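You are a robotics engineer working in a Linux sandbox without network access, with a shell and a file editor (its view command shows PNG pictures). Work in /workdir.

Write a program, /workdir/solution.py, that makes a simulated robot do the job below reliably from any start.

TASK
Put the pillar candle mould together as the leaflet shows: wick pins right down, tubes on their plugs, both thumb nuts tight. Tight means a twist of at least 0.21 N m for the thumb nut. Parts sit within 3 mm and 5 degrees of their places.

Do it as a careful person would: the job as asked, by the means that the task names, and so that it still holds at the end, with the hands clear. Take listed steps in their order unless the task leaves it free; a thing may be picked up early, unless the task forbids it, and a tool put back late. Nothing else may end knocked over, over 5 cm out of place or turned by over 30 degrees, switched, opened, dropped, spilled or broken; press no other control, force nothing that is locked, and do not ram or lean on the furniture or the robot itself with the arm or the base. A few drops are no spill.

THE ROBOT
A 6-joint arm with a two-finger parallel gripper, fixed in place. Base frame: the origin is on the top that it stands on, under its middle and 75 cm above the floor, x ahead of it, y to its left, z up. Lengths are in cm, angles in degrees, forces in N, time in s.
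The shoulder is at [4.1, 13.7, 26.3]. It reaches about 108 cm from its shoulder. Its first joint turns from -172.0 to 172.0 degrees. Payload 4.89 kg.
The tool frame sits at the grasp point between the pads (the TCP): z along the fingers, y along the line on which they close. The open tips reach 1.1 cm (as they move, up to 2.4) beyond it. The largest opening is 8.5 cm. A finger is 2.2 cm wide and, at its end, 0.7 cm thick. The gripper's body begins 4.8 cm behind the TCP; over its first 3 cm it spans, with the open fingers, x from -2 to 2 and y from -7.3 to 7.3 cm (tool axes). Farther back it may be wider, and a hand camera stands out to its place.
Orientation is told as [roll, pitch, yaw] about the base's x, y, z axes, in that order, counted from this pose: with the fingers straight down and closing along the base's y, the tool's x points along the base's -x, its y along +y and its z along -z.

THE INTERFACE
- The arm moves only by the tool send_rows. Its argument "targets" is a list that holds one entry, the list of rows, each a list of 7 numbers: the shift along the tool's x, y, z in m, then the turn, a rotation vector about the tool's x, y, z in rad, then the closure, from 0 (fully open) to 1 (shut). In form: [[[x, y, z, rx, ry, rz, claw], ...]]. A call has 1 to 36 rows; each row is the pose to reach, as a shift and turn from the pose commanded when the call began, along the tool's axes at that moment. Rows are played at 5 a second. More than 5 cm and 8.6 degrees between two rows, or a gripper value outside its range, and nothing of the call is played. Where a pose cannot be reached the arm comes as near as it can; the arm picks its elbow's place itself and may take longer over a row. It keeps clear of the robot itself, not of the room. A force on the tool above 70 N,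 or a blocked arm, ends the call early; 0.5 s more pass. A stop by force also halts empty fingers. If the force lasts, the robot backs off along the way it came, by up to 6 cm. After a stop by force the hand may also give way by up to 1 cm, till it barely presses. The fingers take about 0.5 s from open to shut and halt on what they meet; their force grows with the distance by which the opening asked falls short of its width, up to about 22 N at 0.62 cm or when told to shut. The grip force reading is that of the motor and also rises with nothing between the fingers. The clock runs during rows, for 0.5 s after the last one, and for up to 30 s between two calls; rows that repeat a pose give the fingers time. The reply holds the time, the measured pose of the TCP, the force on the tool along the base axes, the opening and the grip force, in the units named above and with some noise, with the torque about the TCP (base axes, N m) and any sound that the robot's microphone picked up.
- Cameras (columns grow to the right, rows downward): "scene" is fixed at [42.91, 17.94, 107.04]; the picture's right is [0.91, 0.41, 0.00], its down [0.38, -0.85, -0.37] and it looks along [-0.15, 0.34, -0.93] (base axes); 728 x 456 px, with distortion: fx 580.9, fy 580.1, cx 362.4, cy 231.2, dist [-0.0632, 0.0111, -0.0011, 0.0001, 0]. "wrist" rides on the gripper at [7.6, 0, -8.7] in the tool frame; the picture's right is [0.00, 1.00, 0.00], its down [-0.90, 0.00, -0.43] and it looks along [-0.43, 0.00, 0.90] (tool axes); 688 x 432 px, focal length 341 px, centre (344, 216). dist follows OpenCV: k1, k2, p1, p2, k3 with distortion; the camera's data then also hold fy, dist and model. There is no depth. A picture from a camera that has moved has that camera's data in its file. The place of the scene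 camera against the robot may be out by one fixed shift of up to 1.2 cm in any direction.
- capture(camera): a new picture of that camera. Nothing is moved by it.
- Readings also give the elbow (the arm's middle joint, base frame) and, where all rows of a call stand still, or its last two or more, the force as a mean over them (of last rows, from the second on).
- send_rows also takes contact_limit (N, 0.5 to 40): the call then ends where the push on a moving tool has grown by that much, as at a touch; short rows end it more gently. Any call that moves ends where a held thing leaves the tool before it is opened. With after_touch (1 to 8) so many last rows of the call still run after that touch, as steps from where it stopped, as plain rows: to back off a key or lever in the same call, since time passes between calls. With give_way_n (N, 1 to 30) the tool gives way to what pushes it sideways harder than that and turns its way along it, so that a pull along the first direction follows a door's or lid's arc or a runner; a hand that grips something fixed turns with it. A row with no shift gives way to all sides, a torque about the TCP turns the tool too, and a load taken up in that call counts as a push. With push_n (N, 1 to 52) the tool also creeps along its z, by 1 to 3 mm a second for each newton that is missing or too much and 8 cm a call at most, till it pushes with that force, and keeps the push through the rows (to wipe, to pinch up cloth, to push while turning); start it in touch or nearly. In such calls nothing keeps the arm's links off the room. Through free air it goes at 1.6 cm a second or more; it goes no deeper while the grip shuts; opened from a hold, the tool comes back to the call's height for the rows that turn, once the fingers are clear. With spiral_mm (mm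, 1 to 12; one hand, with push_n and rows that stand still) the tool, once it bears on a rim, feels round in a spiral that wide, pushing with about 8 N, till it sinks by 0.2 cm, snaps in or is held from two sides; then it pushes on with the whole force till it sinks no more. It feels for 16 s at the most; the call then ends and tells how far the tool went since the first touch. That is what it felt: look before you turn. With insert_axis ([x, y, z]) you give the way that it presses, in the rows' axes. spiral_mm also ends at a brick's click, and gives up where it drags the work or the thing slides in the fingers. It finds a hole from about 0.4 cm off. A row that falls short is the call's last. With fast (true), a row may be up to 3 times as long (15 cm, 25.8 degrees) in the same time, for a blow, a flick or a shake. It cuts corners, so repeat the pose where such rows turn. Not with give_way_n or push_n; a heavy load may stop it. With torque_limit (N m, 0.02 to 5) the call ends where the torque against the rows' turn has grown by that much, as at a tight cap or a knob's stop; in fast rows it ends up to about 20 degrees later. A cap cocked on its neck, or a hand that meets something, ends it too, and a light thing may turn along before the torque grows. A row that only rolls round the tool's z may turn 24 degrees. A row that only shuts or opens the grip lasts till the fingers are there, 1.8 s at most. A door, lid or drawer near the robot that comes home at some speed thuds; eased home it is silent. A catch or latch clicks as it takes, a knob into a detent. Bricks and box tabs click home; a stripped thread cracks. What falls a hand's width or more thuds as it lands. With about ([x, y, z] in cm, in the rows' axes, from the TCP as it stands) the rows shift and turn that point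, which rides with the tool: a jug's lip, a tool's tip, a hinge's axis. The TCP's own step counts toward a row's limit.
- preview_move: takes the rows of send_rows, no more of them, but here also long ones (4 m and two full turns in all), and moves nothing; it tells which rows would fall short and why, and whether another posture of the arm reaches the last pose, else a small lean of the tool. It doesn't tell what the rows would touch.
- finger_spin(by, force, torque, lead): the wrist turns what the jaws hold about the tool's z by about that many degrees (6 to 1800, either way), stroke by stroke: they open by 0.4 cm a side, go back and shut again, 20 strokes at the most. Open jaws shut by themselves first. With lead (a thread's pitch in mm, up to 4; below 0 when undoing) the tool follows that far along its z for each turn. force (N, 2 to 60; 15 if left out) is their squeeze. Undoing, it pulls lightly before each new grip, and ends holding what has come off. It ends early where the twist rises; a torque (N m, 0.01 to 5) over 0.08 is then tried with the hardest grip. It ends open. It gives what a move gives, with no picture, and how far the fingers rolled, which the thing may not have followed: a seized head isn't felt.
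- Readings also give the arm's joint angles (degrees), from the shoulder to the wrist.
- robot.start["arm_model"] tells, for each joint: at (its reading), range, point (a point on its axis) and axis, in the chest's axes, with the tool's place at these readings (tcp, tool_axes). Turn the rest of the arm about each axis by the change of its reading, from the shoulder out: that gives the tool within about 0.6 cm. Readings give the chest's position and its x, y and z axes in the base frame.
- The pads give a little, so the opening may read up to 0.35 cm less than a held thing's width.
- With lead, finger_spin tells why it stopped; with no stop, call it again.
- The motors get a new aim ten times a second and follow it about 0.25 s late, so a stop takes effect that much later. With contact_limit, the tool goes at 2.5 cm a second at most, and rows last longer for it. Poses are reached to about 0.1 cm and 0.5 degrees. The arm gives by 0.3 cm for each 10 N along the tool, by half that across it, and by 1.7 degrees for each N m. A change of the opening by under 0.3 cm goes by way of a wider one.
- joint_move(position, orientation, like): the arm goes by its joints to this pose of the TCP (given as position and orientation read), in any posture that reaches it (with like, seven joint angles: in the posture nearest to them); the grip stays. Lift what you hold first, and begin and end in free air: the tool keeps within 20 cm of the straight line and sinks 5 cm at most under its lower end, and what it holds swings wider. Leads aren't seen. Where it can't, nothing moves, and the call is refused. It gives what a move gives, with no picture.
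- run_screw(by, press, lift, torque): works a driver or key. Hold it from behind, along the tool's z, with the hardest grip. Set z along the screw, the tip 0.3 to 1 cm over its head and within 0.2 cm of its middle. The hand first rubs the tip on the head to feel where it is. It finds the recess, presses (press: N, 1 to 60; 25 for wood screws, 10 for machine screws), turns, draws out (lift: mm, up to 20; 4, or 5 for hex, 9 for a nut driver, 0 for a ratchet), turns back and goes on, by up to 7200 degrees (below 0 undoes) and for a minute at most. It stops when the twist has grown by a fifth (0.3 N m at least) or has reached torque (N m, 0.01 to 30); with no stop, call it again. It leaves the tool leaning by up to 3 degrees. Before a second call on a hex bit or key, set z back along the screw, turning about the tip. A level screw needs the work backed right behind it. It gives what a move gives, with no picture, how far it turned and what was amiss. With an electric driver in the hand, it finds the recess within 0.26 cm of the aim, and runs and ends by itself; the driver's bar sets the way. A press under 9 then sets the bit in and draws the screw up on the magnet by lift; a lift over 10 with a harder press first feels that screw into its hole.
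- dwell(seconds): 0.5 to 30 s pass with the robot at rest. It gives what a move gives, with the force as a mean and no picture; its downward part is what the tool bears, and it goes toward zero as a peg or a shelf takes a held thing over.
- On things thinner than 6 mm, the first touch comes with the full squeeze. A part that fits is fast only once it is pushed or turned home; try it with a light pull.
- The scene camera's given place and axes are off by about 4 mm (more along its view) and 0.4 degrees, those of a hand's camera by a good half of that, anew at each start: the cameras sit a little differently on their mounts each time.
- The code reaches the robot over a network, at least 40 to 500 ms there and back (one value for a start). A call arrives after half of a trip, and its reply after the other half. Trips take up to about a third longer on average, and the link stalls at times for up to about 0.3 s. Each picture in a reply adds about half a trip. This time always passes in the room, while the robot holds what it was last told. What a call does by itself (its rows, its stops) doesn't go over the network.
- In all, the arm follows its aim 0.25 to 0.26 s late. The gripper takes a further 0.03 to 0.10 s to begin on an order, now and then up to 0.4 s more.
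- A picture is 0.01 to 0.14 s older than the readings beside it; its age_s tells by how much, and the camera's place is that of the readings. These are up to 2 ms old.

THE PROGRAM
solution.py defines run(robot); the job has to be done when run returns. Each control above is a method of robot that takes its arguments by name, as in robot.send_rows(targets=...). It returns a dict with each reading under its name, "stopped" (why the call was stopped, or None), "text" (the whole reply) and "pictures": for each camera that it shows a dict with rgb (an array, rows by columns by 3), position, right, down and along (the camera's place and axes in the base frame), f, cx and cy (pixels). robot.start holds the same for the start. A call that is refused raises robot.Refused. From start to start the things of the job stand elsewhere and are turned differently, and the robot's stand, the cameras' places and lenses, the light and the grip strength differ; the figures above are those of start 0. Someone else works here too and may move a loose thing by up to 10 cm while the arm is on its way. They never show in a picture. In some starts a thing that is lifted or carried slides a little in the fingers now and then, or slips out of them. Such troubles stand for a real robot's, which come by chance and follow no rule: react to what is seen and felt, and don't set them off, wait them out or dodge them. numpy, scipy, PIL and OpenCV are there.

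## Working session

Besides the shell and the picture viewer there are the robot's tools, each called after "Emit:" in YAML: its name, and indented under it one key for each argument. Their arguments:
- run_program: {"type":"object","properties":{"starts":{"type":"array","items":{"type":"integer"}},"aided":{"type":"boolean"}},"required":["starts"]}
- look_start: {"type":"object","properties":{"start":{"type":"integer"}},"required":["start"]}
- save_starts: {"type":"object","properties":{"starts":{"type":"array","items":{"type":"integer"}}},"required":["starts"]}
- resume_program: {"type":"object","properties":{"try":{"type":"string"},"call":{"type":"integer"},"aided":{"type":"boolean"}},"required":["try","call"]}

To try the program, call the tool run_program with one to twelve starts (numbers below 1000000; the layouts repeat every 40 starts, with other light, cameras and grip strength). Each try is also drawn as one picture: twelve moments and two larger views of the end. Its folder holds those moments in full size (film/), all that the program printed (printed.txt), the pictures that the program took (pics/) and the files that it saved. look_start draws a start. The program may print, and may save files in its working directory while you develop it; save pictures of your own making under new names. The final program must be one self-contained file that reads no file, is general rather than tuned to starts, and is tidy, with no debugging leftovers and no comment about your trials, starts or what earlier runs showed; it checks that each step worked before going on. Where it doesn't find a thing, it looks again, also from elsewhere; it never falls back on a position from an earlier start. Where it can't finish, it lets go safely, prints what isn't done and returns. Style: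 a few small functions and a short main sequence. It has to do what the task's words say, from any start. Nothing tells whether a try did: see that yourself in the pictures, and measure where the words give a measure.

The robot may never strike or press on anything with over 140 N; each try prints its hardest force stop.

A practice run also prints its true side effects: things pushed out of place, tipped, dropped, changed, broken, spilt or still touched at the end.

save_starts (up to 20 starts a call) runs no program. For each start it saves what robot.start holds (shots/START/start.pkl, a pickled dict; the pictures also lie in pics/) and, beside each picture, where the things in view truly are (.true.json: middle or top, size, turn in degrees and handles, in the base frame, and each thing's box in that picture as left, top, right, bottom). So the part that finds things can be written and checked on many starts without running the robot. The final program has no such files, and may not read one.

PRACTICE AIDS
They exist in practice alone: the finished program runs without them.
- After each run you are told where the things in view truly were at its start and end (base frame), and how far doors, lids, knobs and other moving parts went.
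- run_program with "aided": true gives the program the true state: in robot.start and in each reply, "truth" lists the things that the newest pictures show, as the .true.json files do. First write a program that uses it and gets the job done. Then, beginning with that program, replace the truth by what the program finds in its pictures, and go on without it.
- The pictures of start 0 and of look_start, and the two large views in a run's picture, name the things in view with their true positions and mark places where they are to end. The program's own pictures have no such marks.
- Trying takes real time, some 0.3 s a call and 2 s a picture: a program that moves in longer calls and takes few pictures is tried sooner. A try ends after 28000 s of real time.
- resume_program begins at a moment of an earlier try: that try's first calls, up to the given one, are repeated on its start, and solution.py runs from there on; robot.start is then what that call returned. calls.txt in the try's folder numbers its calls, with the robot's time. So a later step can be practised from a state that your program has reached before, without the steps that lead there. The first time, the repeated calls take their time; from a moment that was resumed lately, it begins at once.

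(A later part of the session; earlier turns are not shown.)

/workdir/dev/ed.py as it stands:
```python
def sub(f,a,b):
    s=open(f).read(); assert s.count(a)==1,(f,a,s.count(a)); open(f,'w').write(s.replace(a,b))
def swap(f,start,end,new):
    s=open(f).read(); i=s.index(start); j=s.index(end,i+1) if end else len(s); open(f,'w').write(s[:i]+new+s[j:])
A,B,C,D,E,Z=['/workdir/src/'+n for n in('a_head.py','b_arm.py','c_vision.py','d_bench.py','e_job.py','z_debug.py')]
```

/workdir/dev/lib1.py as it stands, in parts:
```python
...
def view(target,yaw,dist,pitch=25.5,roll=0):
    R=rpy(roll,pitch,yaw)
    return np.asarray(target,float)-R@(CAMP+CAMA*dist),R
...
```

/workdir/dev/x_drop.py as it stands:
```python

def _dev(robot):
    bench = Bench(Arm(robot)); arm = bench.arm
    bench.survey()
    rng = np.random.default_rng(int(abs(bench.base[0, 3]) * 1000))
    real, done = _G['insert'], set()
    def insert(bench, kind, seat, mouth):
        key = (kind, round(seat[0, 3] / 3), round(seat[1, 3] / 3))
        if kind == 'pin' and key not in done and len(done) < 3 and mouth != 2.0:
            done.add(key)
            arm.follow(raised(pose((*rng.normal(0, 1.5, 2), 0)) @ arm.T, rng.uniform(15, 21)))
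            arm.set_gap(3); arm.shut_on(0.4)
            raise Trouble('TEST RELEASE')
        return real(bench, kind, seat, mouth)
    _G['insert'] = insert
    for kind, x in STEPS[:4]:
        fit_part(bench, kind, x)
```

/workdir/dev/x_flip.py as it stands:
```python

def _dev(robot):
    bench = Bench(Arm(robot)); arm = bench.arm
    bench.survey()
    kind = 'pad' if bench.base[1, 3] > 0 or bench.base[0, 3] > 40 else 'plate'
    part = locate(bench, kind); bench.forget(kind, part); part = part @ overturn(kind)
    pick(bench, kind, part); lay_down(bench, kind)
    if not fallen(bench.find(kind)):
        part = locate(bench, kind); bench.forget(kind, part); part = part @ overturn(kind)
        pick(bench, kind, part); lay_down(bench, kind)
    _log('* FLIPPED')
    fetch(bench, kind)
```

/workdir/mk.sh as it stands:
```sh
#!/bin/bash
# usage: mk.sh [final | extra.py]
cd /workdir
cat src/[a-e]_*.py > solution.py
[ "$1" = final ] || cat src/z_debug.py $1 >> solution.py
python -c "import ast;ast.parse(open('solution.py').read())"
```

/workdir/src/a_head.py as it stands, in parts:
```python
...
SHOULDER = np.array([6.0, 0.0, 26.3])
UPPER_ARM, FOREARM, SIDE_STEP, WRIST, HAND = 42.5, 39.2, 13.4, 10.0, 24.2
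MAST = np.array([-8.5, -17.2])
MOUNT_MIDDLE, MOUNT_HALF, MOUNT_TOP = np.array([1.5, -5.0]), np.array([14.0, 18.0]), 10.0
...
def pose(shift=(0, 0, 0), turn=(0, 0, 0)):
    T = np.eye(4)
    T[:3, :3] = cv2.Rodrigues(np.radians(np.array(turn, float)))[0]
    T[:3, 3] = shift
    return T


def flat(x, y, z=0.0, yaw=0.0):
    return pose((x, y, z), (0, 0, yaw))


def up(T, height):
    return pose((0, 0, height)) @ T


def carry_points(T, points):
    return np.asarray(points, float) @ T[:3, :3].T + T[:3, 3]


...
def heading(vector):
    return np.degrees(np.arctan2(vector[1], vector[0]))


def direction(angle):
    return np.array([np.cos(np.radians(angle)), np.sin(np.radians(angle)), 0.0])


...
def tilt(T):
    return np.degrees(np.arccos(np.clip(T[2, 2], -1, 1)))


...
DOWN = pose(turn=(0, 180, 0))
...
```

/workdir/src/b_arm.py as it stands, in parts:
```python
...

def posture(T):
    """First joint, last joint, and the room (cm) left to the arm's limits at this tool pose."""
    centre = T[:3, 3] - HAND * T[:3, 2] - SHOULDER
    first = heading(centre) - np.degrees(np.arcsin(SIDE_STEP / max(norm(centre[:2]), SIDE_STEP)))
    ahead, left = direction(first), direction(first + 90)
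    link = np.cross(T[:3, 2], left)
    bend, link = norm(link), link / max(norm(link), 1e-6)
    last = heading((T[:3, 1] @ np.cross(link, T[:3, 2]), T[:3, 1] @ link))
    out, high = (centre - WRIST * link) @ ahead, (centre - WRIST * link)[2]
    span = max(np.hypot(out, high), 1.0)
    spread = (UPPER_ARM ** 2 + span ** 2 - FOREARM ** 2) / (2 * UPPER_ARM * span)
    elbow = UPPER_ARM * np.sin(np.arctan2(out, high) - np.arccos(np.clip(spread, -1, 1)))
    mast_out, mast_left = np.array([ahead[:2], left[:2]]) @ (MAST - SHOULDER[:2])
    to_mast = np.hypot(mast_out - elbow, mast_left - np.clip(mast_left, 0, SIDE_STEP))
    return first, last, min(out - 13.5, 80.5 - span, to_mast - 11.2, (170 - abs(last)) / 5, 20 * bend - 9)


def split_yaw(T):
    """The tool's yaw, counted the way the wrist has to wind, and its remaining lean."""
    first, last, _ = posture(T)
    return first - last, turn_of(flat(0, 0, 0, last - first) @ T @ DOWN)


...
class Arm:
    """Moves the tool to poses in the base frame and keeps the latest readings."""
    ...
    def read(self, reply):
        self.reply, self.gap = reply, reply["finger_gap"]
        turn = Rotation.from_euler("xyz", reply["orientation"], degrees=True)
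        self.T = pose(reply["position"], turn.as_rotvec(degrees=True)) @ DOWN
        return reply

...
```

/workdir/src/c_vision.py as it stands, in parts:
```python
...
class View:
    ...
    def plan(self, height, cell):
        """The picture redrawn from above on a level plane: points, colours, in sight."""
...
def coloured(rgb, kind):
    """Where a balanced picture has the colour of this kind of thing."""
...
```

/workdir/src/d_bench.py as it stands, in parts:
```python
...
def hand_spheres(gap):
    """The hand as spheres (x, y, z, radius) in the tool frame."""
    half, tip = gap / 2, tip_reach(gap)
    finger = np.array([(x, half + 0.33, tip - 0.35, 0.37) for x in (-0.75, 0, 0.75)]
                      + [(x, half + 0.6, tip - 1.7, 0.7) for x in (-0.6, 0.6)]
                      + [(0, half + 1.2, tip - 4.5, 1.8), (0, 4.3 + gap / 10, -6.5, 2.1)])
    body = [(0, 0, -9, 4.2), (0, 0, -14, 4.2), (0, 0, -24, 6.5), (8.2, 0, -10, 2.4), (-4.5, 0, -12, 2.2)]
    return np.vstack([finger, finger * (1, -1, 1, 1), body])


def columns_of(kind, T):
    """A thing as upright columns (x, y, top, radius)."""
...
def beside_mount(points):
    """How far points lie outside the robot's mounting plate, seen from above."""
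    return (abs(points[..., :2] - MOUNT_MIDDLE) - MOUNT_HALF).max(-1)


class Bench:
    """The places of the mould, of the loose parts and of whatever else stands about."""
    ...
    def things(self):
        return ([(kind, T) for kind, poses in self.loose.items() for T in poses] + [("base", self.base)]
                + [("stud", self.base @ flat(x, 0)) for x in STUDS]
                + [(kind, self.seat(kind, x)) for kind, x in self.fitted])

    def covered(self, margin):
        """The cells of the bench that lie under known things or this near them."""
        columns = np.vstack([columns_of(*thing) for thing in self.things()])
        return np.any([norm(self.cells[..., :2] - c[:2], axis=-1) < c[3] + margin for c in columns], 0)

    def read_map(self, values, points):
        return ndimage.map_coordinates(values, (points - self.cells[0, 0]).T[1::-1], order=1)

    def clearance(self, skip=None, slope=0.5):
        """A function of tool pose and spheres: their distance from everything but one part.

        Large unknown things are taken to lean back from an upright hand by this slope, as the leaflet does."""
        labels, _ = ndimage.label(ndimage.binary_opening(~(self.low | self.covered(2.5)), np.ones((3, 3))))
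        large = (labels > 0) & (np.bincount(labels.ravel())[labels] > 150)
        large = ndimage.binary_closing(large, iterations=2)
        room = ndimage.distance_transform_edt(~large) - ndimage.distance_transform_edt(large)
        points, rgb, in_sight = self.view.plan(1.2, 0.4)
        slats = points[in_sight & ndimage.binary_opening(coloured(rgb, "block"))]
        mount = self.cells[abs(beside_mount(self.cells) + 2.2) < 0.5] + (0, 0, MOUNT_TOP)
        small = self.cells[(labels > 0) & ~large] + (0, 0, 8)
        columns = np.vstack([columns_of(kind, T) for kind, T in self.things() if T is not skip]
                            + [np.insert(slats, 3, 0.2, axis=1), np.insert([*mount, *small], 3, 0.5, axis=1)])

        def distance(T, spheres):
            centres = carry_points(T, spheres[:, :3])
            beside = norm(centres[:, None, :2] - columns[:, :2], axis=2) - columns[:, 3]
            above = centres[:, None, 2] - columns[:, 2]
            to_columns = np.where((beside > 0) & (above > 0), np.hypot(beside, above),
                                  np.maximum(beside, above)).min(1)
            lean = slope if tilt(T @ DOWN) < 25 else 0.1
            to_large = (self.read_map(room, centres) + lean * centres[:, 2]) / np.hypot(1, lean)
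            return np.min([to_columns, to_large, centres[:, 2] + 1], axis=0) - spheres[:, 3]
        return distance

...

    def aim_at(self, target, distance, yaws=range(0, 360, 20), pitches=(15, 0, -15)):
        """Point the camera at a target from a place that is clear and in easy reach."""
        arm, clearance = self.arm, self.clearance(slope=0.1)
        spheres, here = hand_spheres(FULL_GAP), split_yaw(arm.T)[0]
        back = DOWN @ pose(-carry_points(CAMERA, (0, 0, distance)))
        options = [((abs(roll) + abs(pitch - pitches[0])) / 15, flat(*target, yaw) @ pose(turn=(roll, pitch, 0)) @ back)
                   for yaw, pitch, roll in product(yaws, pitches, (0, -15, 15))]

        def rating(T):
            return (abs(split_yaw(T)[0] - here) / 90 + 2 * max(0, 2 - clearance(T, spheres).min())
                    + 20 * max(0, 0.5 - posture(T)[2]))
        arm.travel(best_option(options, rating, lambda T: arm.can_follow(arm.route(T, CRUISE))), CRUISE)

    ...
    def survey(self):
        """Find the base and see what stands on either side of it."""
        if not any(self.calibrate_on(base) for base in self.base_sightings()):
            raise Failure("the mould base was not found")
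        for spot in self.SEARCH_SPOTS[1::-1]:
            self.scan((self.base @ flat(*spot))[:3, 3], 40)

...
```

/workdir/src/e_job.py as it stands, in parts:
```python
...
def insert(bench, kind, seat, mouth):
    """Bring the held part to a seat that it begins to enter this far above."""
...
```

```bash
cd /workdir && (sed 's/^def _dev/def _flip/; s/^    bench = Bench(Arm(robot)); arm = bench.arm/    bench = robot; arm = bench.arm/; /bench.survey()/d' dev/x_flip.py; sed 's/^def _dev/def _drop/; s/^    bench = Bench(Arm(robot)); arm = bench.arm/    bench = robot; arm = bench.arm/; /bench.survey()/d' dev/x_drop.py; cat <<'E'

def _dev(robot):
    bench = Bench(Arm(robot)); bench.survey()
    (_flip if abs(bench.base[0, 3] - 27.8) < 0.3 else _drop)(bench)
E
) > dev/x_mix.py; ./mk.sh dev/x_mix.py; grep -h calib runs/026_start20/log.txt runs/026_start7/log.txt
```

```text
  #5 look<look_at<calibrate_on taken
  #8 look<look_at<calibrate_on taken
  #11 look<look_at<calibrate_on taken
  #14 look<look_at<calibrate_on taken
* calib [0.05 0.19 0.06][0.22 0.35 0.09] base(51.19 -11.85 -0.00 y-44.9 t0.0) m0.98
  #5 look<look_at<calibrate_on taken
  #8 look<look_at<calibrate_on taken
  #11 look<look_at<calibrate_on taken
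  #14 look<look_at<calibrate_on taken
* calib [-0.04 -0.21 -0.2 ][-0.1   0.12  0.11] base(22.79 -49.60 -0.00 y-90.1 t0.0) m0.98
```

Emit:
run_program:
  starts: [17,19,7,20]
  aided: true

```text
start 17: the program ran to its end; ended at 51 s after 50 calls; force stops 0; side effects: none; picture: runs/028_start17/film.png
truly, at the start (base frame, cm): red sealing pad middle [25.2, -27.8, 1.9], turned 26.0 degrees; blue pouring plate middle [40.0, -9.8, 0.7], turned 144.0 degrees; wick pin middle [25.7, -86.9, 6.1], turned -52.0 degrees; mould tube middle [11.7, -74.2, 3.8], turned -124.0 degrees; wick pin middle [29.6, -83.8, 6.1], turned -52.0 degrees; mould tube middle [29.4, -69.8, 3.8], turned 129.0 degrees; wick pin middle [33.6, -80.7, 6.1], turned -52.0 degrees; mould tube middle [51.3, -77.3, 3.8], turned 57.0 degrees; thumb nut middle [40.9, -59.6, 0.9], turned 81.0 degrees; thumb nut middle [43.6, -73.7, 0.9], turned 169.0 degrees; mould base middle [27.8, -49.6, 6.2], turned -90.0 degrees; plate rest middle [21.4, -23.1, 0.6], turned -73.0 degrees
truly, at the end (base frame, cm): red sealing pad middle [25.2, -27.8, 1.9], turned 26.0 degrees; blue pouring plate middle [40.0, -9.8, 0.7], turned 144.0 degrees; wick pin middle [25.7, -86.9, 6.1], turned -52.0 degrees; mould tube middle [11.7, -74.2, 3.8], turned -124.0 degrees; wick pin middle [29.6, -83.8, 6.1], turned -52.0 degrees; mould tube middle [29.4, -69.8, 3.8], turned 129.0 degrees; wick pin middle [33.6, -80.7, 6.1], turned -52.0 degrees; mould tube middle [51.3, -77.3, 3.8], turned 57.0 degrees; thumb nut middle [40.9, -59.6, 0.9], turned 81.0 degrees; thumb nut middle [43.6, -73.7, 0.9], turned 169.0 degrees; plate rest middle [21.4, -23.1, 0.6], turned -73.0 degrees; folded green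 t-shirt middle [40.9, 24.7, 3.1], turned -89.0 degrees; leaflet middle [58.0, -48.3, 13.3], turned -91.0 degrees; mould base middle [27.8, -49.6, 6.2], turned -90.0 degrees; pink t-shirt middle [16.9, 26.1, 3.1], its own corners (two of the hem, then the upper outer ends) [[14.1, 22.7, 0.2], [15.2, 28.5, 0.1], [13.7, 34.7, 0.1], [20.6, 21.3, 0.1]], the middle of its top edge [18.5, 31.7, 2.2], 20% lying open
!! TROUBLE in choose_grasp the place is out of reach
!! ENDED the place is out of reach

start 19: the program ran to its end; ended at 160 s after 89 calls; force stops 0; side effects: none; picture: runs/028_start19/film.png
truly, at the start (base frame, cm): red sealing pad middle [11.4, -46.4, 0.7], turned 112.0 degrees; blue pouring plate middle [40.2, -7.4, 1.8], turned -141.0 degrees; wick pin middle [28.0, -75.9, 6.1], turned -108.0 degrees; mould tube middle [17.0, -65.5, 3.8], turned -122.0 degrees; wick pin middle [32.7, -77.5, 6.1], turned -108.0 degrees; mould tube middle [27.3, -60.0, 3.8], turned -23.0 degrees; wick pin middle [37.5, -79.0, 6.1], turned -108.0 degrees; mould tube middle [46.7, -66.8, 3.8], turned 79.0 degrees; thumb nut middle [41.3, -42.4, 0.9], turned -120.0 degrees; thumb nut middle [36.3, -36.2, 0.9], turned -179.0 degrees; leaflet middle [58.2, -39.6, 13.3], turned -90.0 degrees; plate rest middle [30.8, -14.3, 0.6], turned -90.0 degrees; mould base middle [27.8, -39.6, 6.2], turned -90.0 degrees
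truly, at the end (base frame, cm): 
!! TROUBLE in see_in_hand the plate is not in the fingers
!! ENDED the plate is not in the fingers

start 7: the program ran to its end; ended at 568 s after 415 calls; force stops 0; side effects: none; picture: runs/028_start7/film.png
truly, at the start (base frame, cm): red sealing pad middle [22.0, -25.0, 1.9], turned -6.0 degrees; blue pouring plate middle [22.9, -15.5, 1.9], turned -6.0 degrees; wick pin middle [16.4, -85.4, 6.1], turned -84.0 degrees; mould tube middle [4.2, -59.4, 3.8], turned -168.0 degrees; wick pin middle [21.4, -84.9, 6.1], turned -84.0 degrees; mould tube middle [28.0, -74.6, 3.8], turned -9.0 degrees; wick pin middle [26.3, -84.3, 6.1], turned -84.0 degrees; mould tube middle [36.3, -76.3, 3.8], turned 52.0 degrees; thumb nut middle [37.2, -52.3, 0.9], turned 73.0 degrees; thumb nut middle [34.0, -66.4, 0.9], turned 162.0 degrees; leaflet middle [53.2, -49.6, 13.3], turned -90.0 degrees; plate rest middle [22.5, -20.2, 0.6], turned -96.0 degrees; mould base middle [22.8, -49.6, 6.2], turned -90.0 degrees
truly, at the end (base frame, cm): wick pin middle [15.7, -92.8, 0.2], turned -7.0 degrees; mould tube middle [4.2, -59.4, 3.8], turned -168.0 degrees; mould tube middle [28.0, -74.6, 3.8], turned -9.0 degrees; mould tube middle [36.3, -76.3, 3.8], turned 52.0 degrees; thumb nut middle [37.2, -52.3, 0.9], turned 73.0 degrees; thumb nut middle [34.0, -66.4, 0.9], turned 162.0 degrees; pin block middle [21.4, -84.8, 1.3], turned -84.0 degrees; ivory pillar candle middle [54.8, -86.1, 3.4], turned -90.0 degrees; ivory pillar candle middle [57.3, -92.6, 3.4], turned -90.0 degrees; ivory pillar candle middle [56.8, -79.6, 3.4], turned -90.0 degrees; mould base middle [22.8, -49.6, 6.2], turned -90.0 degrees
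Trying again: the place is out of reach.
Trying again: the arm did not get there (stopped in row 12: the held thing left the tool; the commanded pose is now the measured one).
Trying again: TEST RELEASE.
Trying again: the pin is not in the fingers.
Trying again: TEST RELEASE.
Trying again: the place is out of reach.
Trying again: the place is out of reach.
Trying again: the place is out of reach.
Trying again: the place is out of reach.
Trying again: the place is out of reach.
Trying again: the place is out of reach.
Trying again: the place is out of reach.
!! TROUBLE in insert the place is out of reach
!! TROUBLE in insert the place is out of reach
!! TROUBLE in insert the arm did not get there (stopped in row 12: the held thing left the tool; the commanded pose is now the measured one)
!! TROUBLE in pick the pin is not in the fingers
!! TROUBLE in choose_grasp the place is out of reach
!! TROUBLE in choose_grasp the place is out of reach
!! TROUBLE in choose_grasp the place is out of reach
!! TROUBLE in choose_grasp the place is out of reach
!! TROUBLE in choose_grasp the place is out of reach
!! TROUBLE in choose_grasp the place is out of reach
!! TROUBLE in choose_grasp the place is out of reach
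!! ENDED the pin could not be fitted

start 20: the program ran to its end; ended at 642 s after 378 calls; force stops 0; side effects: none; picture: runs/028_start20/film.png
truly, at the start (base frame, cm): red sealing pad middle [41.0, 5.3, 1.9], turned -124.0 degrees; blue pouring plate middle [20.6, 13.6, 0.7], turned 2.0 degrees; wick pin middle [73.5, -41.5, 6.1], turned -35.0 degrees; mould tube middle [52.6, -29.9, 3.8], turned 113.0 degrees; wick pin middle [76.4, -37.5, 6.1], turned -35.0 degrees; mould tube middle [68.7, -30.9, 3.8], turned 104.0 degrees; wick pin middle [79.3, -33.4, 6.1], turned -35.0 degrees; mould tube middle [82.3, -20.9, 3.8], turned 158.0 degrees; thumb nut middle [57.3, -6.5, 0.9], turned -77.0 degrees; thumb nut middle [74.2, -24.1, 0.9], turned 126.0 degrees; mould base middle [51.2, -11.9, 6.2], turned -45.0 degrees; pin block middle [76.4, -37.3, 1.3], turned -36.0 degrees
truly, at the end (base frame, cm): red sealing pad middle [51.3, -11.8, 2.9], turned 135.0 degrees; blue pouring plate middle [20.6, 13.6, 0.7], turned 2.0 degrees; wick pin middle [51.1, -11.8, 6.1], turned 60.0 degrees; mould tube middle [52.6, -29.9, 3.8], turned 113.0 degrees; wick pin middle [46.6, -7.4, 6.1], turned -106.0 degrees; mould tube middle [68.7, -30.9, 3.8], turned 104.0 degrees; wick pin middle [55.7, -16.2, 6.1], turned 91.0 degrees; mould tube middle [82.3, -20.9, 3.8], turned 158.0 degrees; thumb nut middle [57.3, -6.5, 0.9], turned -77.0 degrees; thumb nut middle [74.1, -24.3, 0.9], turned 126.0 degrees; mould base middle [51.2, -11.9, 6.2], turned -45.0 degrees; leaflet middle [72.6, 9.1, 13.3], turned -46.0 degrees; pin block middle [76.5, -37.4, 1.3], turned -35.0 degrees; plate rest middle [35.4, 8.1, 0.6], turned -45.0 degrees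; ivory pillar candle middle [96.5, -9.0, 3.4], turned -45.0 degrees
Trying again: the place is out of reach.
Trying again: the arm did not get there (stopped in row 4: the held thing left the tool; the commanded pose is now the measured one).
Trying again: TEST RELEASE.
Trying again: TEST RELEASE.
Trying again: TEST RELEASE.
Trying again: the arm did not get there (stopped in row 8: the held thing left the tool; the commanded pose is now the measured one).
Trying again: the arm did not get there (stopped in row 4: the held thing left the tool; the commanded pose is now the measured one).
!! TROUBLE in insert the place is out of reach
!! TROUBLE in insert the place is out of reach
!! TROUBLE in pick the arm did not get there (stopped in row 4: the held thing left the tool; the commanded pose is now the measured one)
!! TROUBLE in insert the arm did not get there (stopped in row 8: the held thing left the tool; the commanded pose is now the measured one)
!! TROUBLE in pick the arm did not get there (stopped in row 4: the held thing left the tool; the commanded pose is now the measured one)
```

```bash
cd /workdir; ./sm 028; grep -n "TROUBLE in insert" -B8 runs/028_start7/log.txt | cut -c1-220 | head -50;  grep -n "TROUBLE in insert" -B8 runs/028_start20/log.txt | cut -c1-220 | head -24; tail -22 runs/028_start19/log.txt | cut -c1-200
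```

```text
== 028_start17: !! TROUBLE in choose_grasp the place is out of reach !! ENDED the place is out of reach
== 028_start19: laid plate #40 FLIPPED 0.10 laid plate #69 !! TROUBLE in see_in_hand the plate is not in the fingers !! ENDED the plate is not in the fingers
== 028_start20: !! TROUBLE in insert the place is out of reach !! TROUBLE in insert the place is out of reach laid pad #39 !! TROUBLE in pick the arm did not get there (stopped in row 4: the held thing left the tool) 0.08 pad; -0.17 BAD pin #123 -0.02 pressed -0.02 0.01 -0.00 laid pin #175 0.01 0.00 laid pin #199 0.02 -0.07 BAD pin #226 -0.08 pressed -0.08 0.01 0.01 0.03 laid pin #295 0.02 !! TROUBLE in insert the arm did not get there (stopped in row 8: the held thing left the tool) 0.01 !! TROUBLE in pick the arm did not get there (stopped in row 4: the held thing left the tool) 0.01 0.03 BAD pin #373 -0.04 pressed -0.04
== 028_start7: !! TROUBLE in insert the place is out of reach !! TROUBLE in insert the place is out of reach laid pad #39 !! TROUBLE in insert the arm did not get there (stopped in row 12: the held thing left the tool) 0.05 pad; !! TROUBLE in pick the pin is not in the fingers -1.04 BAD pin #143 -0.04 pressed -0.04 -0.34 laid pin #188 0.01 0.04 BAD pin #214 -0.05 pressed -0.05 !! TROUBLE in choose_grasp the place is out of reach !! TROUBLE in choose_grasp the place is out of reach !! TROUBLE in choose_grasp the place is out of reach !! TROUBLE in choose_grasp the place is out of reach !! TROUBLE in choose_grasp the place is out of reach !! TROUBLE in choose_grasp the place is out of reach !! TROUBLE in choose_grasp the place is out of reach !! ENDED the pin could not be fitted
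53-  #28 shut_on<pick<fetch 57.0 [22.02, -25.25, 2.71] [0.1, 0.5, -5.3] F [0.6, -1.7, 0.1] Tq [-0.03, 0.04, 0.04] gap 5.4 mF[0.21, -0.02, 0.54]
54-    TRUE pad [22.0, -25.2, 1.9] y -5.0 t 0 [1.2, 2.5]
55-    TRUE rest [22.5, -20.3, 0.6] y -96.0 t 0 [0.0, 1.2]
56-  #29 follow<pick<fetch 58.6 [22.06, -28.21, 5.76] [0.2, 0.1, -5.8] F [0.5, 0.2, -0.7] Tq [-0.01, -0.02, 0.03] gap 5.4 mF[0.11, -0.79, -1.0]
57-    TRUE pad [22.1, -28.2, 4.9] y -6.0 t 0 [4.2, 5.7]
58-  #30 look<see_in_hand<pick taken
59-   inhand pad [ 0.03 -0.04 -1.44][ 0.11 -0.55  0.33] d0.08 #30
60-* picked pad [ 0.03 -0.04 -1.44][ 0.11 -0.55  0.33] #30
61:!! TROUBLE in insert the place is out of reach
62:!! TROUBLE in insert the place is out of reach
--
93-  #52 follow<pick<fetch 100.2 [1.04, -69.85, 5.17] [0.3, 0.1, 0.2] F [1.2, -0.4, -0.2] Tq [-0.03, 0.01, -0.01] gap 5.4 mF[-0.42, -0.01, -0.93]
94-    TRUE pad [1.1, -69.8, 3.6] y 0.0 t 0 [2.9, 4.3]
95-  #53 look<see_in_hand<pick taken
96-   inhand pad [ 0.03 -0.05 -2.11][-0.26 -0.36  0.1 ] d0.05 #53
97-* picked pad [ 0.03 -0.05 -2.11][-0.26 -0.36  0.1 ] #53
98-  #54 can_follow<best_option<insert every row is in reach
99-  #55 follow<insert<insert 104.2 [11.82, -78.02, 16.68] [0.7, 0.2, -37.5] F [-0.2, -0.2, -1.1] Tq [-0.04, -0.02, 0.01] gap 0.0 heard: thud stopped in row 12: the held thing left the tool; the commanded pose is now the
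100-    TRUE pad [4.3, -72.9, 0.7] y -16.0 t 0 [0.0, 1.3]
101:!! TROUBLE in insert the arm did not get there (stopped in row 12: the held thing left the tool; the commanded pose is now the measured one)
52-  #27 settle<pick<fetch 47.0 [40.98, 5.33, 2.79] [-0.2, 0.4, 56.2] F [0.9, 0.2, -0.5] Tq [0.01, -0.01, -0.01] gap 6.59
53-  #28 shut_on<pick<fetch 48.8 [41.0, 5.32, 2.81] [-0.3, 0.4, 56.2] F [0.7, 0.1, -0.6] Tq [0.05, -0.01, -0.03] gap 5.35 mF[0.1, -0.13, 0.55]
54-    TRUE rest [35.4, 8.1, 0.6] y -45.0 t 0 [0.0, 1.2]
55-  #29 follow<pick<fetch 50.1 [40.94, 5.26, 5.66] [-0.1, 0.0, 56.2] F [-0.2, 0.3, -1.0] Tq [0.04, 0.01, -0.01] gap 5.35 mF[-0.04, 0.33, -1.03]
56-    TRUE pad [40.9, 5.2, 4.7] y -124.0 t 1 [3.9, 5.5]
57-  #30 look<see_in_hand<pick taken
58-   inhand pad [-0.04 -0.01 -1.54][ 0.22 -0.34  0.09] d0.04 #30
59-* picked pad [-0.04 -0.01 -1.54][ 0.22 -0.34  0.09] #30
60:!! TROUBLE in insert the place is out of reach
61:!! TROUBLE in insert the place is out of reach
--
486-  #308 follow<pick<fetch 528.5 [91.17, -31.68, 5.6] [0.3, -44.7, -89.8] F [0.5, -0.6, -0.5] Tq [0.01, -0.01, 0.04] gap 0.38 mF[0.32, 0.2, -0.04]
487-    TRUE pin [91.3, -34.9, 3.3] y -179.0 t 89 [3.0, 3.7]
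488-  #309 look<see_in_hand<pick taken
489-   inhand pin [ 4.49  0.   -7.77][  0.  -44.8   0. ] d0.00 #309
490-* picked pin [ 4.49  0.   -7.77][  0.  -44.8   0. ] #309
491-  #310 can_follow<best_option<insert every row is in reach
492-  #311 follow<insert<insert 530.9 [91.35, -31.45, 25.77] [0.5, -45.0, -89.8] F [0.0, -0.6, 0.8] Tq [0.07, 0.01, 0.0] gap 0.0 stopped in row 8: the held thing left the tool; the commanded pose is now the measured one
493-    TRUE pin [91.3, -34.6, 0.2] y -179.0 t 90 [-0.1, 0.5]
494:!! TROUBLE in insert the arm did not get there (stopped in row 8: the held thing left the tool; the commanded pose is now the measured one)
  #72 look<find_again<locate taken
   saw plate(15.97 -84.97 1.36 y120.0 t179.9) block(32.96 -77.47 -0.00 y162.1 t0.0) pin(37.71 -79.01 0.60 y162.1 t0.0) pin(32.96 -77.47 0.60 y162.1 t0.0) pin(28.20 -75.93 0.60 y162.1 t0.0)
  #73 can_follow<feasible<best_option every row is in reach
   grasp plate (15.97 -84.97 1.36 y120.0 t179.9) held [-4.53  0.   -9.3 ][  0. 120.   0.] room 4.0 clear 1.38
  #74 follow<pick<fetch 139.8 [10.52, -76.09, 4.19] [0.3, 59.9, 120.6] F [-0.6, 0.4, 0.6] Tq [0.01, 0.05, -0.02] gap 6.62 mF[-0.16, 0.05, -0.53]
  #75 feel<pick<fetch 141.6 [10.52, -76.23, 2.24] [0.4, 59.9, 120.1] F [0.2, -1.1, -0.2] Tq [-0.02, -0.01, 0.0] gap 6.62 the forearm leant on something, up to 9 N
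  #76 settle<pick<fetch 142.7 [10.51, -76.26, 2.38] [0.9, 60.1, 120.5] F [-0.9, -0.2, -0.3] Tq [0.0, 0.0, 0.0] gap 6.62 the forearm leant on something, up to 28 N
  #77 settle<pick<fetch 144.6 [10.57, -76.24, 3.65] [0.9, 60.4, 120.8] F [-0.7, -0.5, 0.6] Tq [0.03, 0.02, 0.0] gap 6.62 the forearm leant on something, up to 71 N hardest press of base, trunk or arm 
  #78 settle<pick<fetch 145.6 [10.58, -76.18, 2.31] [0.7, 60.1, 120.6] F [-0.3, -0.2, 0.8] Tq [0.03, 0.02, 0.0] gap 6.62 the forearm leant on something, up to 33 N hardest press of base, trunk or arm 
  #79 settle<pick<fetch 146.6 [10.58, -76.2, 2.36] [1.0, 60.2, 120.9] F [0.4, 0.1, 0.8] Tq [0.0, 0.02, 0.02] gap 6.62 the forearm leant on something, up to 67 N hardest press of base, trunk or arm so 
  #80 settle<pick<fetch 148.3 [10.57, -76.22, 3.55] [1.0, 60.2, 120.8] F [-0.4, -0.2, 0.5] Tq [0.0, 0.03, -0.05] gap 6.62 the forearm leant on something, up to 79 N hardest press of base, trunk or arm
  #81 settle<pick<fetch 149.3 [10.67, -76.15, 2.22] [0.7, 59.8, 120.6] F [-0.2, 0.1, -1.0] Tq [-0.03, 0.02, -0.01] gap 6.62 the forearm leant on something, up to 17 N hardest press of base, trunk or a
  #82 settle<pick<fetch 150.3 [10.64, -76.19, 2.23] [0.8, 59.9, 120.7] F [-1.0, 0.2, -0.1] Tq [-0.01, 0.01, -0.01] gap 6.62 the forearm leant on something, up to 33 N hardest press of base, trunk or a
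  #83 settle<pick<fetch 151.3 [10.64, -76.21, 2.28] [1.1, 60.0, 121.0] F [-1.0, 1.0, -0.2] Tq [-0.01, -0.01, 0.0] gap 6.62 the forearm leant on something, up to 56 N hardest press of base, trunk or ar
  #84 settle<pick<fetch 153.1 [10.63, -76.23, 3.5] [0.6, 60.0, 120.7] F [-0.8, 0.4, 0.7] Tq [0.0, -0.02, 0.03] gap 6.62 the forearm leant on something, up to 68 N hardest press of base, trunk or arm s
  #85 settle<pick<fetch 154.2 [10.64, -76.22, 2.35] [0.9, 60.2, 121.0] F [0.3, -0.4, -0.2] Tq [0.02, -0.02, -0.01] gap 6.62 the forearm leant on something, up to 39 N hardest press of base, trunk or a
  #86 settle<pick<fetch 155.2 [10.59, -76.2, 2.22] [0.8, 59.9, 120.9] F [-0.9, 0.4, -0.3] Tq [0.03, -0.01, -0.01] gap 6.62 the forearm leant on something, up to 49 N hardest press of base, trunk or ar
  #87 settle<pick<fetch 156.2 [10.59, -76.21, 2.31] [1.2, 60.1, 121.3] F [-0.2, 0.4, 0.6] Tq [-0.02, 0.0, 0.03] gap 6.62 the forearm leant on something, up to 52 N hardest press of base, trunk or arm 
  #88 shut_on<pick<fetch 158.4 [10.6, -76.25, 3.58] [0.8, 60.3, 120.8] F [-1.1, -0.7, -0.6] Tq [0.0, 0.03, -0.02] gap 5.43 mF[0.31, -0.03, 0.08] the forearm leant on something, up to 73 N hardest pres
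  #89 follow<pick<fetch 159.8 [10.57, -76.18, 5.16] [0.3, 59.9, 120.4] F [-0.1, 0.4, -0.1] Tq [0.01, 0.0, 0.03] gap 0.02 mF[0.22, 0.08, -0.14] hardest press of base, trunk or arm so far: 78 N stops so
!! TROUBLE in see_in_hand the plate is not in the fingers
!! ENDED the plate is not in the fingers
```

```bash
cd /workdir && cat > /tmp/e.py <<'EOF'
exec(open('dev/ed.py').read())
swap(A if 'def posture' in open(A).read() else B,'def posture(T):','    span = max(','''def wrist_of(T):
    """At this tool pose: the first joint's angle, the middle of the wrist, and the way its link runs."""
    centre = T[:3, 3] - HAND * T[:3, 2] - SHOULDER
    first = heading(centre) - np.degrees(np.arcsin(SIDE_STEP / max(norm(centre[:2]), SIDE_STEP)))
    return first, centre, np.cross(T[:3, 2], direction(first + 90))


def wrist_spheres(T):
    """The wrist and the end of the forearm as spheres (x, y, z, radius)."""
    first, centre, link = wrist_of(T)
    joint = flat(*centre - WRIST * link / max(norm(link), 1e-6), first)
    forearm = carry_points(joint, [(0, 0, 0), (0, -SIDE_STEP / 2, 0), (0, -SIDE_STEP, 0), (-11, -SIDE_STEP, 7)])
    return np.insert(SHOULDER + [centre, *forearm], 3, WRIST_RADIUS, axis=1)


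def posture(T):
    """First joint, last joint, and the room (cm) left to the arm's limits at this tool pose."""
    first, centre, link = wrist_of(T)
    ahead, left = direction(first), direction(first + 90)
    bend, link = norm(link), link / max(norm(link), 1e-6)
    last = heading((T[:3, 1] @ np.cross(link, T[:3, 2]), T[:3, 1] @ link))
    out, high = (centre - WRIST * link) @ ahead, (centre - WRIST * link)[2]
''')
sub(A,'UPPER_ARM, FOREARM, SIDE_STEP, WRIST, HAND = 42.5, 39.2, 13.4, 10.0, 24.2','UPPER_ARM, FOREARM, SIDE_STEP, WRIST, WRIST_RADIUS, HAND = 42.5, 39.2, 13.4, 10.0, 7.0, 24.2')
sub(D,'(0, 0, -14, 4.2), (0, 0, -24, 6.5), ','(0, 0, -14, 4.2), ')
swap(D,'    def clearance(self','    def aim_at(','''    def clearance(self, skip=None):
        """A function of spheres and a slope: how far they keep from everything but one part.

        Large unknown things behind the mould are taken to lean back by that slope, as the leaflet does."""
        labels, _ = ndimage.label(ndimage.binary_opening(~(self.low | self.covered(2.5)), np.ones((3, 3))))
        large = ndimage.binary_closing((labels > 0) & (np.bincount(labels.ravel())[labels] > 150), iterations=2)
        small = self.cells[(labels > 0) & ~large] + (0, 0, 8)
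        large &= carry_points(inv(self.base), self.cells)[..., 1] * carry_points(inv(self.base), SHOULDER)[1] < 0
        room = ndimage.distance_transform_edt(~large) - ndimage.distance_transform_edt(large)
        points, rgb, in_sight = self.view.plan(1.2, 0.4)
        slats = points[in_sight & ndimage.binary_opening(coloured(rgb, "block"))]
        mount = self.cells[abs(beside_mount(self.cells) + 2.2) < 0.5] + (0, 0, MOUNT_TOP)
        columns = np.vstack([columns_of(kind, T) for kind, T in self.things() if T is not skip]
                            + [np.insert(slats, 3, 0.2, axis=1), np.insert([*mount, *small], 3, 0.5, axis=1)])

        def distance(spheres, slope):
            centres = spheres[:, :3]
            beside = norm(centres[:, None, :2] - columns[:, :2], axis=2) - columns[:, 3]
            above = centres[:, None, 2] - columns[:, 2]
            to_columns = np.where((beside > 0) & (above > 0), np.hypot(beside, above),
                                  np.maximum(beside, above)).min(1)
            to_large = (self.read_map(room, centres) + slope * centres[:, 2]) / np.hypot(1, slope)
            return np.min([to_columns, to_large, centres[:, 2] + 1], axis=0) - spheres[:, 3]
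        return distance

    def awkwardness(self, gap, skip=None, slope=0.5):
        """A function that rates a tool pose by the room round hand and wrist, the reach and the turn to it."""
        clearance, hand, here = self.clearance(skip), hand_spheres(gap), split_yaw(self.arm.T)[0]

        def rating(T):
            spheres = np.vstack([np.c_[carry_points(T, hand[:, :3]), hand[:, 3]], wrist_spheres(T)])
            room = clearance(spheres, slope if tilt(T @ DOWN) < 25 else 0.1)
            if room[len(hand):].min() < 1.5:
                return np.inf
            cramped = max(0, 1 - (room / np.clip(spheres[:, 3] * 1.3, 0.4, 3.0)).min())
            strained = max(0, 0.5 - min(posture(T)[2], posture(up(T, 5))[2]))
            return 8 * cramped ** 2 + 4 * strained + abs(split_yaw(T)[0] - here) / 120
        return rating

''')
EOF
python /tmp/e.py; sed -n '/def aim_at/,/def look_at/p' src/d_bench.py; sed -n '/#225 /,$p' runs/028_start7/log.txt | cut -c1-260 | grep -v "TRUE\|every row" | head -40
```

```text
    def aim_at(self, target, distance, yaws=range(0, 360, 20), pitches=(15, 0, -15)):
        """Point the camera at a target from a place that is clear and in easy reach."""
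        arm, clearance = self.arm, self.clearance(slope=0.1)
        spheres, here = hand_spheres(FULL_GAP), split_yaw(arm.T)[0]
        back = DOWN @ pose(-carry_points(CAMERA, (0, 0, distance)))
        options = [((abs(roll) + abs(pitch - pitches[0])) / 15, flat(*target, yaw) @ pose(turn=(roll, pitch, 0)) @ back)
                   for yaw, pitch, roll in product(yaws, pitches, (0, -15, 15))]

        def rating(T):
            return (abs(split_yaw(T)[0] - here) / 90 + 2 * max(0, 2 - clearance(T, spheres).min())
                    + 20 * max(0, 0.5 - posture(T)[2]))
        arm.travel(best_option(options, rating, lambda T: arm.can_follow(arm.route(T, CRUISE))), CRUISE)

    def look_at(self, *aim):
  #225 look<range_pin<find_again taken
  #226 can_follow<feasible<best_option would fall short: row 5, 6, 7, 8, 9, 10, 11, 12, 13, 14, 15, 16 (row 5: joint 3 at its end (1 is at the shoulder); short by 0.3 cm and 7.0 degrees; another posture of the arm reaches the last pose)
  #227 can_follow<feasible<best_option would fall short: row 4, 5, 6, 7, 8, 9, 10, 11, 12, 13, 14, 15, 16, 17, 18, 19 (row 4: joint 3 at its end (1 is at the shoulder); short by 0.3 cm and 3.0 degrees; another posture of the arm reaches the last pose)
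  #228 can_follow<feasible<best_option would fall short: row 5, 6, 7, 8, 9, 10, 11, 12, 13, 14, 15 (row 5: joint 3 at its end (1 is at the shoulder); short by 0.2 cm and 7.0 degrees; another posture of the arm reaches the last pose)
  #229 can_follow<feasible<best_option would fall short: row 4, 5, 6, 7, 8, 9, 10, 11, 12 (row 4: joint 3 at its end (1 is at the shoulder); short by 0.6 cm and 11.0 degrees; another posture of the arm reaches the last pose)
  #230 can_follow<feasible<best_option would fall short: row 4, 5, 6, 7, 8 (row 4: joint 3 at its end (1 is at the shoulder); short by 0.2 cm and 6.0 degrees; another posture of the arm reaches the last pose)
  #231 can_follow<feasible<best_option would fall short: row 5, 6, 7, 8, 9, 10, 11, 12, 13, 14 (row 5: joint 3 at its end (1 is at the shoulder); short by 0.2 cm and 6.0 degrees; another posture of the arm reaches the last pose)
  #232 can_follow<feasible<best_option would fall short: row 4, 5, 6, 7, 8 (row 4: joint 3 at its end (1 is at the shoulder); short by 0.2 cm and 6.0 degrees; another posture of the arm reaches the last pose)
  #233 can_follow<feasible<best_option would fall short: row 4, 5, 6, 7, 8, 9 (row 4: joint 3 at its end (1 is at the shoulder); short by 0.2 cm and 6.0 degrees; another posture of the arm reaches the last pose)
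  #234 can_follow<feasible<best_option would fall short: row 3, 4, 5, 6, 7, 8, 9, 10, 11, 12, 13, 14, 15, 16, 17, 18, 19, 20, 21, 22, 23, 24, 25, 26, 27, 28, 29, 30 (row 3: joint 3 at its end (1 is at the shoulder); short by 0.2 cm and 8.0 degrees; another pos
  #235 can_follow<feasible<best_option would fall short: row 3, 4, 5, 6, 7, 8, 9, 10, 11, 12, 13, 14, 15, 16, 17, 18, 19, 20, 21, 22, 23, 24, 25, 26, 27, 28, 29, 30 (row 3: joint 3 at its end (1 is at the shoulder); short by 0.2 cm and 8.0 degrees; another pos
  #236 can_follow<feasible<best_option would fall short: row 3, 4, 5, 6, 7, 8, 9, 10, 11, 12, 13, 14, 15, 16, 17, 18, 19, 20, 21, 22, 23, 24, 25, 26, 27, 28, 29, 30, 31, 32, 33, 34, 35, 36 (row 3: joint 3 at its end (1 is at the shoulder); short by 0.2 cm and 
  #237 can_follow<feasible<best_option would fall short: row 3, 4, 5, 6, 7, 8, 9, 10, 11, 12, 13, 14, 15, 16, 17, 18, 19, 20, 21, 22, 23, 24, 25, 26, 27, 28, 29, 30, 31, 32, 33, 34, 35, 36 (row 3: joint 3 at its end (1 is at the shoulder); short by 0.2 cm and 
  #238 can_follow<feasible<best_option would fall short: row 3, 4, 5, 6, 7, 8, 9, 10, 11, 12, 13, 14, 15, 16, 17, 18, 19, 20, 21, 22, 23, 24, 25, 26, 27, 28, 29, 30 (row 3: joint 3 at its end (1 is at the shoulder); short by 0.1 cm and 8.0 degrees; another pos
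  #239 can_follow<feasible<best_option would fall short: row 5, 6, 7, 8, 9, 10, 11, 12, 13, 14, 25, 26, 27, 28, 29 (row 5: joint 3 at its end (1 is at the shoulder); short by 0.2 cm and 4.0 degrees; another posture of the arm reaches the last pose)
  #240 can_follow<feasible<best_option would fall short: row 5, 6, 7, 8, 9, 10, 11, 12, 13, 14, 15, 16, 24, 25, 26, 27, 28, 29, 30, 31, 32 (row 5: joint 3 at its end (1 is at the shoulder); short by 0.3 cm and 7.0 degrees; another posture of the arm reaches th
  #241 can_follow<feasible<best_option would fall short: row 3, 4, 5, 6, 7, 8, 9, 10, 11, 12, 13, 14, 15, 16, 17, 18, 19, 20, 21, 22, 23, 24, 25, 26, 27, 28, 29, 30 (row 3: joint 3 at its end (1 is at the shoulder); short by 0.2 cm and 8.0 degrees; no clear po
  #242 can_follow<feasible<best_option would fall short: row 3, 4, 5, 6, 7, 8, 9, 10, 11, 12, 13, 14, 15, 16, 17, 18, 19, 20, 21, 22, 23, 24, 25, 26, 27, 28, 29, 30, 31, 32 (row 3: joint 3 at its end (1 is at the shoulder); short by 0.1 cm and 7.0 degrees; no 
  #243 can_follow<feasible<best_option would fall short: row 3, 4, 5, 6, 7, 8, 9, 10, 11, 12, 13, 14, 15, 16, 17, 18, 19, 20, 21, 22, 23, 24, 25, 26, 27, 28, 29, 30, 31, 32 (row 3: joint 3 at its end (1 is at the shoulder); short by 0.3 cm and 8.0 degrees; no 
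!! TROUBLE in choose_grasp the place is out of reach
  #244 follow<let_go<recover 459.9 [19.68, -92.9, 16.97] [0.2, 25.0, 160.1] F [-0.4, 0.4, 0.6] Tq [0.05, 0.02, -0.01] gap 8.47 mF[-0.07, 0.17, 0.5]
  #246 follow<travel<aim_at 462.8 [22.87, -87.74, 22.38] [15.0, 14.9, 161.7] F [-1.3, 0.0, -0.1] Tq [-0.02, -0.02, 0.01] gap 8.47 mF[0.03, 0.11, 0.04]
  #247 look<look_at<scan taken
   saw block(21.49 -84.76 -0.00 y6.1 t0.0) tube(28.03 -74.54 0.00 y-0.0 t0.0) tube(36.34 -76.32 -0.00 y0.0 t0.0) pin(16.43 -87.44 0.20 y82.0 t90.0)
  #249 follow<travel<aim_at 466.6 [12.77, -91.85, 13.17] [0.3, 25.0, 160.1] F [-1.2, 0.0, -0.3] Tq [0.0, 0.01, 0.01] gap 8.47 mF[0.23, -0.2, -0.28]
  #250 look<find_again<locate taken
   saw block(21.44 -84.76 -0.00 y5.9 t0.0) pin(16.41 -87.51 0.20 y82.0 t90.0)
  #252 follow<range_pin<find_again 469.4 [19.74, -92.8, 15.23] [0.3, 25.0, 160.1] F [1.2, -0.4, 0.4] Tq [0.0, -0.02, -0.01] gap 8.47 mF[0.26, 0.09, 0.35]
  #253 look<range_pin<find_again taken
  #254 can_follow<feasible<best_option would fall short: row 5, 6, 7, 8, 9, 10, 11, 12, 13, 14, 15, 16 (row 5: joint 3 at its end (1 is at the shoulder); short by 0.2 cm and 6.0 degrees; another posture of the arm reaches the last pose)
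  #255 can_follow<feasible<best_option would fall short: row 4, 5, 6, 7, 8, 9, 10, 11, 12, 13, 14, 15, 16, 17, 18, 19 (row 4: joint 3 at its end (1 is at the shoulder); short by 0.3 cm and 3.0 degrees; another posture of the arm reaches the last pose)
  #256 can_follow<feasible<best_option would fall short: row 5, 6, 7, 8, 9, 10, 11, 12, 13, 14, 15 (row 5: joint 3 at its end (1 is at the shoulder); short by 0.2 cm and 7.0 degrees; another posture of the arm reaches the last pose)
  #257 can_follow<feasible<best_option would fall short: row 4, 5, 6, 7, 8, 9, 10, 11, 12 (row 4: joint 3 at its end (1 is at the shoulder); short by 0.6 cm and 11.0 degrees; another posture of the arm reaches the last pose)
  #258 can_follow<feasible<best_option would fall short: row 4, 5, 6, 7, 8 (row 4: joint 3 at its end (1 is at the shoulder); short by 0.2 cm and 6.0 degrees; another posture of the arm reaches the last pose)
  #259 can_follow<feasible<best_option would fall short: row 5, 6, 7, 8, 9, 10, 11, 12, 13, 14 (row 5: joint 3 at its end (1 is at the shoulder); short by 0.2 cm and 6.0 degrees; another posture of the arm reaches the last pose)
  #260 can_follow<feasible<best_option would fall short: row 4, 5, 6, 7, 8 (row 4: joint 3 at its end (1 is at the shoulder); short by 0.2 cm and 6.0 degrees; another posture of the arm reaches the last pose)
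  #261 can_follow<feasible<best_option would fall short: row 4, 5, 6, 7, 8, 9 (row 4: joint 3 at its end (1 is at the shoulder); short by 0.2 cm and 6.0 degrees; another posture of the arm reaches the last pose)
  #262 can_follow<feasible<best_option would fall short: row 3, 4, 5, 6, 7, 8, 9, 10, 11, 12, 13, 14, 15, 16, 17, 18, 19, 20, 21, 22, 23, 24, 25, 26, 27, 28, 29, 30 (row 3: joint 3 at its end (1 is at the shoulder); short by 0.2 cm and 8.0 degrees; another pos
  #263 can_follow<feasible<best_option would fall short: row 3, 4, 5, 6, 7, 8, 9, 10, 11, 12, 13, 14, 15, 16, 17, 18, 19, 20, 21, 22, 23, 24, 25, 26, 27, 28, 29, 30 (row 3: joint 3 at its end (1 is at the shoulder); short by 0.1 cm and 8.0 degrees; another pos
  #264 can_follow<feasible<best_option would fall short: row 3, 4, 5, 6, 7, 8, 9, 10, 11, 12, 13, 14, 15, 16, 17, 18, 19, 20, 21, 22, 23, 24, 25, 26, 27, 28, 29, 30, 31, 32, 33, 34, 35, 36 (row 3: joint 3 at its end (1 is at the shoulder); short by 0.2 cm and 
```

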